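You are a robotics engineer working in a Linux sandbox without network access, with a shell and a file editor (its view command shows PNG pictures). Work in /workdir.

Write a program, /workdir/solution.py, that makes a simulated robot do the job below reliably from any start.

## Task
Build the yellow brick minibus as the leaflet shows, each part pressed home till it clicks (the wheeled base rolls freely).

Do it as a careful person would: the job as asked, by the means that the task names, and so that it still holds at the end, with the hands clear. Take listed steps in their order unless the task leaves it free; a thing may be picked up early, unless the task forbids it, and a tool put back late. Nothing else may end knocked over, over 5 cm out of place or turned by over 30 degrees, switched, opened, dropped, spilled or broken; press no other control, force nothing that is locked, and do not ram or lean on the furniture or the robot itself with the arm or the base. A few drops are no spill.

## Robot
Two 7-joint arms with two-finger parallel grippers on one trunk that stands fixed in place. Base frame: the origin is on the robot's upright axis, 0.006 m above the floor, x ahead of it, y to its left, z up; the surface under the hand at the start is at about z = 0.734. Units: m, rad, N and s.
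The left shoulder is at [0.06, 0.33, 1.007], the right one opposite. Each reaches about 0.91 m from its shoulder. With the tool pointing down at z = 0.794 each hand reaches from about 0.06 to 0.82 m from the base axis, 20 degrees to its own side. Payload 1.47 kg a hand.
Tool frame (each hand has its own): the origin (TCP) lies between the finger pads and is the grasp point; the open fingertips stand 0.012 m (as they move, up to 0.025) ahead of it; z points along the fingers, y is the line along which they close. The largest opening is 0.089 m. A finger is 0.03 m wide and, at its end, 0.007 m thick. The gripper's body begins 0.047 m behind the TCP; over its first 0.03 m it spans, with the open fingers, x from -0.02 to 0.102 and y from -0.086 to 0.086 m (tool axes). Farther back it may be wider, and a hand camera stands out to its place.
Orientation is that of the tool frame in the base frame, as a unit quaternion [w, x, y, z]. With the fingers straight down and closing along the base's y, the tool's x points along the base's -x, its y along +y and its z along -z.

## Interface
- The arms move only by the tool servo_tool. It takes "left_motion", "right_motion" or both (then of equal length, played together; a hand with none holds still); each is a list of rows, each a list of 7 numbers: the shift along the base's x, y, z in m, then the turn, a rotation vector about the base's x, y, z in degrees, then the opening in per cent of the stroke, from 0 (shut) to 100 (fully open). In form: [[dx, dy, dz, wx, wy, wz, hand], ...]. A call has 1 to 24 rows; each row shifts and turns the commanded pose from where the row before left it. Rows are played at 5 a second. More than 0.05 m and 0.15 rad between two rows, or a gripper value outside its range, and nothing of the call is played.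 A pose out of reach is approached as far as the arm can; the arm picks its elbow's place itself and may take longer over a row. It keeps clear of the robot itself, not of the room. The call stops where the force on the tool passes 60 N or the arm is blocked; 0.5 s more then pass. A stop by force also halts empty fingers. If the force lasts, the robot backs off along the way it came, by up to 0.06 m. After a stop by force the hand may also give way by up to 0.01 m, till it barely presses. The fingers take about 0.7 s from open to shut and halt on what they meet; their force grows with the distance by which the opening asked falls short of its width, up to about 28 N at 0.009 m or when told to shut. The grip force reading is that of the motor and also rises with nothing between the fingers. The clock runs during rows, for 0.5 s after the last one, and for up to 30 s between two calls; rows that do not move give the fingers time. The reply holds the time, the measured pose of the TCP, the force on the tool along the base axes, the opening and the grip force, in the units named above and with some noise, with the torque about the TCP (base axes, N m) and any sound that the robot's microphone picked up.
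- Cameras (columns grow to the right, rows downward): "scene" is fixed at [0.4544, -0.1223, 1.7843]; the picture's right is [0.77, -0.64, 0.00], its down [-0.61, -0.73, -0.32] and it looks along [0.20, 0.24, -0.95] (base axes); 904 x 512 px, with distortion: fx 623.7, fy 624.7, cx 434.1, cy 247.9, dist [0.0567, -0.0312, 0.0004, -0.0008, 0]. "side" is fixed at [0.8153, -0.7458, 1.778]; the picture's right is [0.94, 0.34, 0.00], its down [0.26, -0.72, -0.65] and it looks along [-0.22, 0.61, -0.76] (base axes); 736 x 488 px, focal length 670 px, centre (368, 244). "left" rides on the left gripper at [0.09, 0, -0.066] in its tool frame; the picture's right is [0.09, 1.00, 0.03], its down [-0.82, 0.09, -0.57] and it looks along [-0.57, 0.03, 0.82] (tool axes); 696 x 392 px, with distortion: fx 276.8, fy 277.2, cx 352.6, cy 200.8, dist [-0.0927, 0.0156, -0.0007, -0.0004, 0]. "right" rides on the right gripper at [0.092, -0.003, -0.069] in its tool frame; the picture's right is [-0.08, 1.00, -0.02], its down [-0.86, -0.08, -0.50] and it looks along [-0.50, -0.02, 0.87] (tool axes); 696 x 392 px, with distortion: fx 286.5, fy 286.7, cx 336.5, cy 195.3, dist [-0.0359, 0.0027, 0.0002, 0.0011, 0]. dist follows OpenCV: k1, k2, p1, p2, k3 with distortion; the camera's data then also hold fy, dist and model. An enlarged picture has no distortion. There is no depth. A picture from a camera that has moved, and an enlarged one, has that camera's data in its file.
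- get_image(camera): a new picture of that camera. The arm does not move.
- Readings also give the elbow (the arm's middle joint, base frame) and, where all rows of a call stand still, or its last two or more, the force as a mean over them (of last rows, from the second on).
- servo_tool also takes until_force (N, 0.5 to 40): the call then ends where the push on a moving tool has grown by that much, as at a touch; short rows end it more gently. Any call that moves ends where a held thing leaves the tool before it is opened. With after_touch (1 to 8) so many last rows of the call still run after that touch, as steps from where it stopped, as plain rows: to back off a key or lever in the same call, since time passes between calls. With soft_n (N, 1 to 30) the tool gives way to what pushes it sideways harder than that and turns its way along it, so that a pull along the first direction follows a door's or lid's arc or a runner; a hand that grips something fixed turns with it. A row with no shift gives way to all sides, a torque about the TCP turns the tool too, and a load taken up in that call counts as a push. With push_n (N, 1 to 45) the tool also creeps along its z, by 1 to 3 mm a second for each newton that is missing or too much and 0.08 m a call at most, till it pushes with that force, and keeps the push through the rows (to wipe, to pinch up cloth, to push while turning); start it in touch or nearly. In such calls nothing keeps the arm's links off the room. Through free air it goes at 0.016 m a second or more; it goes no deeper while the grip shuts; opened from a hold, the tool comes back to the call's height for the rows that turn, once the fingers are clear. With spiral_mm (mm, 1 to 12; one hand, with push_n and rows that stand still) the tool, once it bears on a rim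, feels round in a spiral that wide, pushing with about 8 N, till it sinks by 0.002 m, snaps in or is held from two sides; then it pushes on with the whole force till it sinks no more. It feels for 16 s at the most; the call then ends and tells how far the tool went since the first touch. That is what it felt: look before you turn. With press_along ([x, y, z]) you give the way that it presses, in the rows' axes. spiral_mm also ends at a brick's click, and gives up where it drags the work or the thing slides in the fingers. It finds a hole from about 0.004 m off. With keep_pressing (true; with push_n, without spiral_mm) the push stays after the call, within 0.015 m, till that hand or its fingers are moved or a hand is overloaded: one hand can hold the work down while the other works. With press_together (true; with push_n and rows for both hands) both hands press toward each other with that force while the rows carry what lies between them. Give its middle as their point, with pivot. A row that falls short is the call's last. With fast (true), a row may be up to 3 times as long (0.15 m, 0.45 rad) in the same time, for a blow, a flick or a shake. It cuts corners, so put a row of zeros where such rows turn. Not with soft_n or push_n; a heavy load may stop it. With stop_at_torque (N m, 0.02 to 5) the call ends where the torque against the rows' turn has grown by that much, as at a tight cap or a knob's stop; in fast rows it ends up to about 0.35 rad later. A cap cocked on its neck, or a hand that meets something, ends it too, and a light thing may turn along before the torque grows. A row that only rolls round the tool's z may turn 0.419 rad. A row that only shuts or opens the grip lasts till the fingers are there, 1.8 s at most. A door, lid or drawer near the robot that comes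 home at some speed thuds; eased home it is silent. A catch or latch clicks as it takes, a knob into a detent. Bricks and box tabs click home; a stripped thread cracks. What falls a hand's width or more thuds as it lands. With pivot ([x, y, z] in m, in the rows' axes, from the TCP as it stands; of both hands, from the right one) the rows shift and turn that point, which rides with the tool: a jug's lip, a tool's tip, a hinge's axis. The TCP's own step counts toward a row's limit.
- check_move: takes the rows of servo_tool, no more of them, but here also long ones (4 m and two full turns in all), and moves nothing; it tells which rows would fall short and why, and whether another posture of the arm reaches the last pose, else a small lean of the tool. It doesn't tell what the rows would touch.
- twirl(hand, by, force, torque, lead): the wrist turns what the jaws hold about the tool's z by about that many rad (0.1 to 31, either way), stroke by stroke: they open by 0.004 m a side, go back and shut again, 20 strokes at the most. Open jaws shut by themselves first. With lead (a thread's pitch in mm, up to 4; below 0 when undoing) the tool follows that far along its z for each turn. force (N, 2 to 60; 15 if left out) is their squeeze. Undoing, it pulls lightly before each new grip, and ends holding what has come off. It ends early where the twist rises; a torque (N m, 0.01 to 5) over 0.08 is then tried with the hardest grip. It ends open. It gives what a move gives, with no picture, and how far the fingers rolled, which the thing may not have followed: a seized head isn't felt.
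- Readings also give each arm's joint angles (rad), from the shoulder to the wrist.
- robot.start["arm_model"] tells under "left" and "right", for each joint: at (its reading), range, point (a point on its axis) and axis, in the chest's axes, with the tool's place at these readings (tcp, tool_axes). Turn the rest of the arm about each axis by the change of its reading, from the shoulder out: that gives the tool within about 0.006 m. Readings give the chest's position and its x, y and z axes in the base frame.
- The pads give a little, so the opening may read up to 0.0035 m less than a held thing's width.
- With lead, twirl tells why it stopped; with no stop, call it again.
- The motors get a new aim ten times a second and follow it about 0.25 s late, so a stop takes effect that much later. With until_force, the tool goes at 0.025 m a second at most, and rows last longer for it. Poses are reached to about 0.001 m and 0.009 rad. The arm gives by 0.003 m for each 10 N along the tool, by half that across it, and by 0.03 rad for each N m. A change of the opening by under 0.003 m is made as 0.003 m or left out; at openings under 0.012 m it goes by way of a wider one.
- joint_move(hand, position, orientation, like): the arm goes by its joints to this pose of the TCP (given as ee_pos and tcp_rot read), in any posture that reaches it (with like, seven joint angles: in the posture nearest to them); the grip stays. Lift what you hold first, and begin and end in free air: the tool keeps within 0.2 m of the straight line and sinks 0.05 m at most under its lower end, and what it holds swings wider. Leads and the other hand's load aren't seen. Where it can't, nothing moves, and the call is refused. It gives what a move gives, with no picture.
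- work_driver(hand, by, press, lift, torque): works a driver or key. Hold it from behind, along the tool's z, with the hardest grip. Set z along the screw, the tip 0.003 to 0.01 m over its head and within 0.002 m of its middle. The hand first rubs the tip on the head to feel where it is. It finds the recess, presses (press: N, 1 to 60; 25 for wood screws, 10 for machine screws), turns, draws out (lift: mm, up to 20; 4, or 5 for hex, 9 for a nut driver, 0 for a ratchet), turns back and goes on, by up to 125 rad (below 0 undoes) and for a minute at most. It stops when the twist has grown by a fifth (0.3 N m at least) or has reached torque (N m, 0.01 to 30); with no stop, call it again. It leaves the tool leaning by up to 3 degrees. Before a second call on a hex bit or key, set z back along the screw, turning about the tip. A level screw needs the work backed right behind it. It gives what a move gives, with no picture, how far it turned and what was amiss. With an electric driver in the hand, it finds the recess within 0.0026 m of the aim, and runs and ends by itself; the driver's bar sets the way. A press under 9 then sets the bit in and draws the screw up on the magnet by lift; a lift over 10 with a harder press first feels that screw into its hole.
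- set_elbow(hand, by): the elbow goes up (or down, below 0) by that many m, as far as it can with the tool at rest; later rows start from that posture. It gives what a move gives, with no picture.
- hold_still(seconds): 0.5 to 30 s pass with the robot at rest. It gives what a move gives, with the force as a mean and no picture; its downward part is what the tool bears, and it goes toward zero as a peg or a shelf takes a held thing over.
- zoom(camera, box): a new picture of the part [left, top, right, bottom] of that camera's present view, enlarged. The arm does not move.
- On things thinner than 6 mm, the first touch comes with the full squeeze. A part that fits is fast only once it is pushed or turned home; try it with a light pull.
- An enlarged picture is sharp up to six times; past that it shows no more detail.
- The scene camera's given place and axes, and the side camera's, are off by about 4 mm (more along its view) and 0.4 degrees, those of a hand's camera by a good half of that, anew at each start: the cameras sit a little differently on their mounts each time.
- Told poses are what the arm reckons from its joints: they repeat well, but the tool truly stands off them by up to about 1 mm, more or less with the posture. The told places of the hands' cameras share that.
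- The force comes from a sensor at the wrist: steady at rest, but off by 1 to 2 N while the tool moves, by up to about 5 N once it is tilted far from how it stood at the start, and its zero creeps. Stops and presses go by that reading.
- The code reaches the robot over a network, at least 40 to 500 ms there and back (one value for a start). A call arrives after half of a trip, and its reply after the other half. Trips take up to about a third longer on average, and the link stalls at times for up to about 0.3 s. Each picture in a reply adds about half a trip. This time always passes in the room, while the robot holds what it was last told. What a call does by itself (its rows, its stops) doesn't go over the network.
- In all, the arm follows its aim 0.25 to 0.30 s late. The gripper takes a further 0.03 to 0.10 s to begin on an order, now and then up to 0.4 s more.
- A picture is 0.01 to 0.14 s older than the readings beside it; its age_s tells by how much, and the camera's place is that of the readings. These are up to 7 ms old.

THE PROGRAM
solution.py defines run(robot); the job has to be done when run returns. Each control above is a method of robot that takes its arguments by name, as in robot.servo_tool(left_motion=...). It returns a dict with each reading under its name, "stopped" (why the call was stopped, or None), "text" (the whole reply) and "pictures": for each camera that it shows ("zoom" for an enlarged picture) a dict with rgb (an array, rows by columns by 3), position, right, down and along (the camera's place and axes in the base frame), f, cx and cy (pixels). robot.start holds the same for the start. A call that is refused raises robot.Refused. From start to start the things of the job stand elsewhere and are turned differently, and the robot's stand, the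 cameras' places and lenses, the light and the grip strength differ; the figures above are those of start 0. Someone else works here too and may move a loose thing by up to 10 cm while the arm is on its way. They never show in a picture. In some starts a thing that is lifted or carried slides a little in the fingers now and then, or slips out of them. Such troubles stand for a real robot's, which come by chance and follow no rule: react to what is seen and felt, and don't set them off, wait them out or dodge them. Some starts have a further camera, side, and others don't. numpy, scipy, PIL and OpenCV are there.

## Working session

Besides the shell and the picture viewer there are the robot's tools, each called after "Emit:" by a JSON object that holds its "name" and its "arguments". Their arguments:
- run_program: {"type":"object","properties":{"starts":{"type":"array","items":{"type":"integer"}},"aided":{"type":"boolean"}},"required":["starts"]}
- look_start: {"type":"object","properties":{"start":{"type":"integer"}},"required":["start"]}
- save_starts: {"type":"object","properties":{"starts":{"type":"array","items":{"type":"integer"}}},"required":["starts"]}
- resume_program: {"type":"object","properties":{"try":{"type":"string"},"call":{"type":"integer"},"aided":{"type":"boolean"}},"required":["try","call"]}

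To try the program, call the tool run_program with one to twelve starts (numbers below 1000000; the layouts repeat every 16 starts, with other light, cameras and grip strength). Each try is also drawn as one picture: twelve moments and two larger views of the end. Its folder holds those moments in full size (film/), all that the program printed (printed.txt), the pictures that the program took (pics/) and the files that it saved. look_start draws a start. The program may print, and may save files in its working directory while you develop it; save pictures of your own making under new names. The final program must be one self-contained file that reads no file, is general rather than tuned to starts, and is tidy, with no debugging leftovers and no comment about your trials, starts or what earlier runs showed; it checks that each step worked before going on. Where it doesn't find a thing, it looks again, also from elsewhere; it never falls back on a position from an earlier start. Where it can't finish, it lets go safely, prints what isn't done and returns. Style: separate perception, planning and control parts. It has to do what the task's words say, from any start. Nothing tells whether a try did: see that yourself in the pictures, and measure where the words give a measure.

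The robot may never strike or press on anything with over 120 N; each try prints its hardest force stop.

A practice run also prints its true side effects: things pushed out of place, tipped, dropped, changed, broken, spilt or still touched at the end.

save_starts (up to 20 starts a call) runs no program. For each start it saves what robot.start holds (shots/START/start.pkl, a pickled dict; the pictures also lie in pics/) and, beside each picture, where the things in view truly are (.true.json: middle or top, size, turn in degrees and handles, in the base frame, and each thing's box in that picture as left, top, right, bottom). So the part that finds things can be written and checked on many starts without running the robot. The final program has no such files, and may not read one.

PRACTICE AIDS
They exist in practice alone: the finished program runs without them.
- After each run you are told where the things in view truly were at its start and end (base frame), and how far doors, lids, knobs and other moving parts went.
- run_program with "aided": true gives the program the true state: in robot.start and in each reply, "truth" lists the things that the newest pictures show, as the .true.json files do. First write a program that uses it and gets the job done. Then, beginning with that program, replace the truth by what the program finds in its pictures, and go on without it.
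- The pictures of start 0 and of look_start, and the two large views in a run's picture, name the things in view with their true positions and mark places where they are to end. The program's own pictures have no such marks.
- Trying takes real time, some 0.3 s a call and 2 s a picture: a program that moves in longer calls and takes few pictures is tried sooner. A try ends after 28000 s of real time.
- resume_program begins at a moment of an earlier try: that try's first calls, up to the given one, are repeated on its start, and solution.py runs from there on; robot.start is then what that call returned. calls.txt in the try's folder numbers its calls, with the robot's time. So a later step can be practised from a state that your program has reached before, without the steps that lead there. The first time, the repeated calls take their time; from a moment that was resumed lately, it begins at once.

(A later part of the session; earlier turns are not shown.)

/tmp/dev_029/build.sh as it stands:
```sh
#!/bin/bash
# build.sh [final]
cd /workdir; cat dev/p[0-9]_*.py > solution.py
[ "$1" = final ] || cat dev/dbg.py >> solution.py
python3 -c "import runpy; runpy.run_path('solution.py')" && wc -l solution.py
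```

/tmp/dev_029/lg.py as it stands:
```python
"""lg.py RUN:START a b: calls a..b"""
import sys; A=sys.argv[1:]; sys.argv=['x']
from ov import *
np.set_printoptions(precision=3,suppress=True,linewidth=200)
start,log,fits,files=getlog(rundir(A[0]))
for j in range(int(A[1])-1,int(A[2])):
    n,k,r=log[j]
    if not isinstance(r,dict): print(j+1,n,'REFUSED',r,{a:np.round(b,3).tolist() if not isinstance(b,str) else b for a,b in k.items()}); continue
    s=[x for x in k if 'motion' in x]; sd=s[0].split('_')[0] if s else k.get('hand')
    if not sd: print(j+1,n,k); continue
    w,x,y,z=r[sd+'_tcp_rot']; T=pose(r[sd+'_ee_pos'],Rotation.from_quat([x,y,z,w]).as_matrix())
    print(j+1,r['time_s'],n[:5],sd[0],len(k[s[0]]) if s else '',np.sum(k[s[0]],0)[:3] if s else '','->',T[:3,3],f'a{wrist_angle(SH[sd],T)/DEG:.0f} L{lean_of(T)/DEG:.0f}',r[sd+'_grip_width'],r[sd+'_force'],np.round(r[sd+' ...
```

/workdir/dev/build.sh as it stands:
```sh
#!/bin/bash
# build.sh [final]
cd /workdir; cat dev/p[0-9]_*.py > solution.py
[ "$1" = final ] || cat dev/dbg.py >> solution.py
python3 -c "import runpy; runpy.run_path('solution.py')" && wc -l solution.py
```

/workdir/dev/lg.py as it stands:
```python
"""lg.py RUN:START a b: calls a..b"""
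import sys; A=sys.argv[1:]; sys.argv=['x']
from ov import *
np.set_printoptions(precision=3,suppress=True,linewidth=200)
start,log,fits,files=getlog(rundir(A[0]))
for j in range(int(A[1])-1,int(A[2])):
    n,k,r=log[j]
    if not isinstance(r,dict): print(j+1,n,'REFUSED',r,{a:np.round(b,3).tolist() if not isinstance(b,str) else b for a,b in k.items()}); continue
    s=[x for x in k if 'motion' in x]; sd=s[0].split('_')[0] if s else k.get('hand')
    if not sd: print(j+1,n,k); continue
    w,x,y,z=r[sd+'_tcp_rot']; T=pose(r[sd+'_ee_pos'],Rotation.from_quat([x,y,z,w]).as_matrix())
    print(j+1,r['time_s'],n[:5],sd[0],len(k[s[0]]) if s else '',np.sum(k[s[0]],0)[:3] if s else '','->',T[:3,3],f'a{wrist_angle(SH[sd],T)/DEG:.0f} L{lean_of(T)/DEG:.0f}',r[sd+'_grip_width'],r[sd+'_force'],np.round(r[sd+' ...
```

```bash
cd /workdir; cat dev/p[0-9]_*.py > dev/good_030.py; for d in runs/030_*; do echo == $d; grep -E "SETBACK|DROP|Giving|Not done|is built|pop|Traceback|real|force|SWING" $d/printed.txt | cut -c1-130; done
```

```text
== runs/030_start73
154   259 DROP white brick [489.2 -51.8 829.5] h92.8 t0.3 w 0.0 rel bus [-47. -33.  67.]
154   259 SETBACK the white brick slipped out of the fingers
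203   342 DROP yellow slope [492.1  -0.2 832.8] h-66.7 t0.3 w 0.0 rel bus [  4. -35.  71.]
203   342 SETBACK the yellow slope slipped out of the fingers
279   490 DROP wide window [ 514.3 -112.6  830.6] h-47.6 t0.3 w 0.0 rel bus [-108.  -59.   69.]
279   490 SETBACK the wide window slipped out of the fingers
393   688 DROP wide window [494.2  34.7 866.6] h2.6 t0.3 w 0.0 rel bus [ 38. -38. 104.]
393   688 SETBACK the wide window slipped out of the fingers
476   868 DROP yellow brick [447.  180.4 870.6] h-25.0 t0.3 w 0.0 rel bus [183.   8. 107.]
476   868 SETBACK the yellow brick slipped out of the fingers
558  1010 DROP yellow brick [ 616.2 -118.   890.7] h53.8 t26.3 w 0.0 rel bus [-115. -158.  128.]
558  1010 SETBACK the yellow brick slipped out of the fingers
The minibus is built.
real 1566 cpu 200
== runs/030_start74
163   290 DROP wide window [637.  402.2 822.6] h1.5 t0.3 w 0.0 rel bus [-405.  177.   60.]
163   290 SETBACK the wide window slipped out of the fingers
222   385 DROP small window [513.9 276.  876.7] h-61.1 t0.0 w 0.0 rel bus [-278.   57.  111.]
222   385 SETBACK the small window slipped out of the fingers
263   447    ! ['heard: pop'] None
269   456    ! ['heard: click'] stopped in row 9 (right hand): the force on the tool changed by as much as was asked; the commande
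339   561 DROP yellow brick [540.7 247.2 830.6] h-32.2 t0.3 w 0.0 rel bus [-246.   85.   65.]
339   561 SETBACK the yellow brick slipped out of the fingers
The minibus is built.
real 1070 cpu 101
== runs/030_start75
 69   134 DROP yellow brick [467.2  43.8 819.5] h2.2 t0.3 w 0.0 rel bus [-21. -26.  60.]
 69   134 SETBACK the yellow brick slipped out of the fingers
157   285 DROP yellow brick [490.2 178.4 838.9] h51.9 t14.2 w 0.0 rel bus [112. -48.  80.]
157   285 SETBACK the yellow brick slipped out of the fingers
309   518 DROP small window [473.1 -67.3 871.3] h29.7 t0.2 w 0.0 rel bus [-133.  -31.  113.]
309   518 SETBACK the small window slipped out of the fingers
365   604 DROP wide window [449.2  99.2 884.4] h-88.9 t0.2 w 0.0 rel bus [ 36.  -8. 124.]
365   604 SETBACK the wide window slipped out of the fingers
494   828 DROP yellow brick [508.5  17.8 893.8] h51.2 t0.3 w 0.0 rel bus [-42. -66. 135.]
494   828 SETBACK the yellow brick slipped out of the fingers
The minibus is built.
real 1363 cpu 161
== runs/030_start76
167   275 DROP wide window [ 764.  -359.7  834.9] h-0.2 t26.4 w 0.0 rel bus [-359. -296.   77.]
167   275 SETBACK the wide window slipped out of the fingers
235   389 DROP small window [515.4  20.8 885.4] h2.2 t0.2 w 0.0 rel bus [ 20. -46. 127.]
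235   389 SETBACK the small window slipped out of the fingers
281   460 DROP small window [511.7 -71.5 873.4] h19.0 t14.1 w 0.0 rel bus [-74. -43. 116.]
281   460 SETBACK the small window slipped out of the fingers
304   501 SETBACK the fingers did not get hold of the small window
325   542 SETBACK the fingers did not get hold of the small window
387   659 DROP wide window [ 441.5 -164.   824.4] h22.7 t27.8 w 0.0 rel bus [-169.   27.   68.]
387   659 SETBACK the wide window slipped out of the fingers
453   802 DROP yellow brick [516.1 222.5 865.4] h-25.5 t0.2 w 0.0 rel bus [218. -44. 107.]
453   802 SETBACK the yellow brick slipped out of the fingers
551   996 DROP white brick [538.9 -55.2 882.6] h52.1 t0.6 w 0.0 rel bus [-60. -70. 124.]
551   996 SETBACK the white brick slipped out of the fingers
571  1025 SETBACK the white brick is not where it was
The minibus is built.
real 1707 cpu 277
== runs/030_start77
 71   158 SETBACK the fingers did not get hold of the yellow brick
124   246    ! ['heard: click'] stopped in row 1 (right hand): the force on the tool passed its limit at 60 N (the readings are fr
162   312 DROP white brick [486.3  -4.7 845.5] h72.3 t0.3 w 0.0 rel bus [62. 38. 69.]
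162   312 SETBACK the white brick slipped out of the fingers
282   604 DROP wide window [475.8 148.1 862.1] h87.2 t0.7 w 0.0 rel bus [-89.  28.  85.]
282   604 SETBACK the wide window slipped out of the fingers
385   856 DROP small window [624.8 239.1 849.6] h-73.7 t0.5 w 0.0 rel bus [-179.  177.   71.]
385   856 SETBACK the small window slipped out of the fingers
474  1072 DROP small window [ 465.4 -306.8  903.8] h-9.5 t0.5 w 0.0 rel bus [367.  16. 125.]
474  1072 SETBACK the small window slipped out of the fingers
556  1279 DROP wide window [635.7 152.3 898.4] h20.2 t0.2 w 0.0 rel bus [-91. 190. 121.]
556  1279 SETBACK the wide window slipped out of the fingers
796  1844 DROP orange round brick [ 499.5 -203.8  907.3] h-20.3 t0.1 w 0.0 rel bus [259.  50. 130.]
796  1844 SETBACK the orange round brick slipped out of the fingers
The minibus is built.
real 2759 cpu 676
== runs/030_start78
 72   127 DROP yellow brick [572.8 199.5 829.2] h-61.3 t0.3 w 0.0 rel bus [ 188. -116.   67.]
 72   127 SETBACK the yellow brick slipped out of the fingers
150   250 DROP white brick [626.1 211.9 831.1] h-66.4 t0.3 w 0.0 rel bus [ 200. -172.   66.]
150   250 SETBACK the white brick slipped out of the fingers
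272   463 DROP small window [ 574.2 -133.5  878.1] h-31.5 t0.5 w 0.0 rel bus [-145. -110.  113.]
272   463 SETBACK the small window slipped out of the fingers
365   642 SETBACK the fingers did not get hold of the small window
441   788 SETBACK the fingers did not get hold of the small window
488   896 DROP small window [467.3 170.7 835.6] h-76.9 t0.6 w 0.0 rel bus [162. -11.  69.]
488   896 SETBACK the small window slipped out of the fingers
584  1058 DROP yellow brick [ 607.7 -127.7  830.8] h94.5 t0.2 w 0.0 rel bus [-140. -143.   66.]
584  1058 SETBACK the yellow brick slipped out of the fingers
671  1231 DROP white brick [468.5 170.6 894.8] h-51.9 t27.8 w 0.0 rel bus [162. -13. 129.]
671  1231 SETBACK the white brick slipped out of the fingers
The minibus is built.
real 2215 cpu 463
```

```bash
cd /workdir && awk '$1>=60 && $1<=130' runs/030_start77/printed.txt | cut -c1-190; cd dev; python3 lg.py 30:77 66 72 | cut -c1-250;  python3 lg.py 30:77 119 126 | cut -c1-250
```

```text
 63   125   detect ['yellow br 0.72', 'yellow br 0.69', 'yellow br 0.71', 'yellow br 0.73', 'white bri 0.66', 'white bri 0.68', 'wide wind 0.66', 'yellow sl 0.68', 'orange ro 0.64', 'wide wi
 63   125   pick left cost 9.4 direct False w 16 open 34 at [718.9 427.5 773.4] h135.6 t0.0 grasp [ 0.   0.  12.8] h180.0 t0.0
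 63   125 STEP 0 right floor brick
 63   125   pick right cost 0.8 direct True w 32 open 50 at [ 586.7 -310.3  763.6] h23.0 t0.0 grasp [ 0.   0.  21.5] h0.0 t0.0
 65   145   detect ['orange ro 0.72']
 65   145   close 0.71 [1.33 2.49 0.03][ 0.  -0.   0.4] up [0. 0. 1.]
 65   145   pick right cost 0.8 direct True w 32 open 50 at [ 588.  -307.8  763.6] h23.4 t0.0 grasp [ 0.   0.  21.5] h0.0 t0.0
 71   158 SETBACK the fingers did not get hold of the yellow brick
 83   163   detect ['yellow br 0.73', 'yellow br 0.70', 'yellow br 0.71', 'white bri 0.68', 'yellow br 0.72', 'white bri 0.66', 'yellow sl 0.69', 'wide wind 0.64', 'orange ro 0.64', 'wide wi
 85   182   SEATED q 0.20 0.72 [-2.87  3.73  0.1 ][2.2 0.  2.1] bus [448.9  57.3 776.9] h-90.4 t0.6 right floor brick
 87   186   SEATED q 0.12 0.70 [ 1.95 -2.12  0.04][ 0.8 -1.9 -6.6] bus [448.9  57.5 776.9] h-90.4 t0.2 right floor brick
 87   186   CHECKED 0 clicks 0 missing []
 87   186 STEP 0 right floor brick
 87   186   pick right cost 1.1 direct True w 32 open 42 at [ 650.3 -387.   764.5] h19.5 t0.0 grasp [ 0.   0.  21.5] h0.0 t0.0
 91   195   detect []
 91   195   close 0.74 [ 1.21  2.7  -1.  ][ 0.  -0.   0.3] up [ 0. -0.  1.]
 91   195   pick right cost 1.3 direct True w 32 open 50 at [ 651.5 -384.3  763.5] h19.8 t0.0 grasp [ 0.   0.  21.5] h0.0 t0.0
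 95   206   took w 31.6 err [ 0.27  0.12 -0.06][-0.36  0.05 -0.35] F [0.  0.2 0. ]
 98   212   sight q 0.61 0.53 off [-0.33  1.82 29.57][0.5 0.5 0.4] dheld [-0.26  0.32  0.06][-0.   0.1 -0.6] bus [448.2  58.  776.8] h-90.4 t0.4 F [-0.2  0.4 -0.4]
102   217   sight q 0.60 0.59 off [ 0.11 -0.1   7.46][ 0.  -0.3 -0.2] dheld [ 0.03 -0.47 -0.2 ][ 0. -0.  0.] bus [448.1  57.8 776.3] h-90.3 t0.3 F [ 0.2  0.1 -0.3]
104   219   sight q 0.63 0.62 off [-0.3  -0.1   3.83][-0.4  0.2  0.1] dheld [0.19 0.36 0.3 ][-0.  -0.1  0. ] bus [448.4  58.4 776. ] h-90.1 t0.2 F [ 0.4 -0.2  3.4]
104   219   PRESS 30.92494233241253
105   221      press [-0.9 -1.3 -4.  -0.2  0.2 -0. ] [ 0.   0.5 -0.2 -0.2 -0.2  0. ] [ 0.8   0.1   9.    0.   -0.01 -0.01]
106   222      press [-0.8 -1.6 -4.  -0.1  0.3 -0. ] [-0.1 -0.1 -0.4 -0.  -0.2 -0. ] [ 0.5  -0.1  15.1   0.    0.01 -0.02]
107   224      press [-0.8 -1.2 -4.  -0.2  0.3 -0. ] [-0.1 -0.2 -0.5 -0.  -0.2 -0. ] [ 0.2   0.   19.   -0.07  0.02 -0.05]
108   225      press [-1.  -1.1 -4.  -0.2  0.3 -0. ] [ 0.2  0.2 -0.8 -0.1  0.1  0.1] [ 0.2  -0.2  24.6  -0.01  0.03 -0.04]
109   226      press [-1.1 -1.4 -3.8 -0.1  0.1 -0.1] [ 0.   0.3 -1.   0.3 -0.2 -0. ] [-0.4  -0.3  30.5   0.   -0.06 -0.02]
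110   227      press [ 5.   8.1 21.3  1.3 -1.1  0.5] [-0.4  0.7 -1.   0.2 -0.   0.6] [-0.1  -0.5   0.9   0.12 -0.07 -0.02]
111   227   sight q 0.62 0.63 off [-0.38 -0.17  3.02][-0.6  0.4  0.1] dheld [ 0.67 -0.31  0.69][ 0.2  0.2 -0.5] bus [448.4  59.1 776.2] h-89.6 t0.2 F [-0.1 -0.5  0.9]
115   233   SEATED q 0.71 0.63 [-0.21  0.01  3.01][-0.5  0.3  0.1] bus [448.7  59.2 776.1] h-89.6 t0.1 right floor brick
118   239   PRESS 54
119   240      press [-1.  -1.3 -4.  -0.2  0.2 -0. ] [ 0.  -0.5 -0.1 -0.2 -0.   0. ] [ 1.   -0.1   6.1   0.07  0.11  0.  ]
120   242      press [-0.7 -0.9 -4.  -0.   0.2  0. ] [ 0.   0.1 -0.2  0.3  0.2  0.1] [-0.4  -0.5  11.8   0.03  0.09 -0.01]
121   243      press [-1.3 -1.5 -4.  -0.4  0.1 -0.1] [ 0.   0.  -0.2 -0.   0.2  0. ] [ 0.3  -0.5  17.4   0.07  0.14 -0.03]
122   244      press [-1.  -1.5 -4.  -0.1  0.1 -0. ] [-0.1 -0.3 -0.2  0.2 -0.2 -0.1] [-0.1  -0.6  22.8   0.07  0.13 -0.03]
123   245      press [-1.1 -1.3 -4.  -0.2  0.3  0. ] [-0.6  0.  -0.5  0.1 -0.2 -0.1] [ 0.4  -0.2  27.7   0.04  0.11 -0.01]
124   246    ! ['heard: click'] stopped in row 1 (right hand): the force on the tool passed its limit at 60 N (the readings are from after the stop); the commanded pose is now the measured o
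124   246      press [-0.5 -1.3 -4.  -0.2  0.4  0.1] [-0.1 -1.1 -2.7 -0.1 -0.2 -0.1] [-0.1   0.2   0.9  -0.01  0.05  0.  ]
125   248      press [0. 0. 0. 0. 0. 0.] [-0.2 -1.2 -2.7  0.  -0.3 -0.1] [0.2  0.   0.5  0.   0.04 0.  ]
128   252   SEATED q 0.70 0.64 [-0.14 -0.04  0.32][0.1 0.  0. ] bus [448.7  58.  776. ] h-89.6 t0.1 right floor brick
128   252 STEP 1 left floor brick
128   252   pick right cost 1.4 direct True w 64 open 74 at [ 536.8 -177.7  763.5] h132.1 t0.0 grasp [-0.  -2.5 16.9] h-90.0 t0.0
130   255   detect ['orange ro 0.69']
130   255   close 0.69 [ 0.51  1.41 -0.07][0.  0.  0.3] up [0. 0. 1.]
130   255   pick right cost 1.3 direct True w 64 open 74 at [ 537.3 -176.3  763.4] h132.4 t0.0 grasp [-0.  -2.5 16.9] h-90.0 t0.0
66 148.7 servo r 4 [ 0.001  0.001 -0.019] -> [ 0.588 -0.309  0.835] a21 L-0 0.05 [0.3, -0.3, -0.2]   
67 151.8 servo r 11 [ 0.     0.001 -0.045] -> [ 0.588 -0.308  0.79 ] a21 L-0 0.05 [0.4, -0.5, -0.1]   
68 153.6 servo r 4 [ 0.    -0.    -0.005] -> [ 0.588 -0.307  0.785] a21 L0 0.05 [0.2, -0.2, 0.1]   
69 155.2 servo r 1 [0. 0. 0.] -> [ 0.588 -0.307  0.785] a21 L0 0.0 [-0.1, -0.1, -0.1]   
70 156.7 servo r 1 [0. 0. 0.] -> [ 0.588 -0.307  0.785] a21 L0 0.0496 [0.0, 0.0, 0.2]   
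71 158.5 servo r 4 [0.   0.   0.06] -> [ 0.589 -0.307  0.846] a21 L-0 0.0496 [0.6, -0.4, -0.8]   
72 zoom {'camera': 'left', 'box': [167, 129, 602, 392]}
119 240.5 servo r 1 [-0.001 -0.001 -0.004] -> [0.433 0.091 0.832] a42 L0 0.0 [0.7, -0.2, 5.5]   
120 241.7 servo r 1 [-0.001 -0.001 -0.004] -> [0.433 0.092 0.832] a42 L0 0.0 [-0.7, -0.6, 11.2]   
121 242.9 servo r 1 [-0.001 -0.002 -0.004] -> [0.433 0.092 0.832] a42 L0 0.0 [0.0, -0.6, 16.8]   
122 244.1 servo r 1 [-0.001 -0.001 -0.004] -> [0.433 0.091 0.832] a42 L0 0.0 [-0.4, -0.7, 22.2]   
123 245.2 servo r 1 [-0.001 -0.001 -0.004] -> [0.432 0.092 0.832] a42 L0 0.0 [0.1, -0.3, 27.1]   
124 246.5 servo r 1 [-0.001 -0.001 -0.004] -> [0.433 0.091 0.829] a42 L0 0.0 [-0.4, 0.1, 0.3]  click stopped in row 1 (right hand): the force on the tool passed its limit at 60 N (the readings are from after the stop); the commanded pose is now the m
125 248.1 servo r 3 [0. 0. 0.] -> [0.433 0.09  0.829] a42 L0 0.0 [-0.1, -0.1, -0.1]   
126 249.8 servo r 4 [0.   0.   0.04] -> [0.433 0.091 0.869] a42 L0 0.0 [-0.2, -0.3, -0.9]   
```

```bash
cd /workdir && bash dev/build.sh
```

```text
2215 solution.py
```

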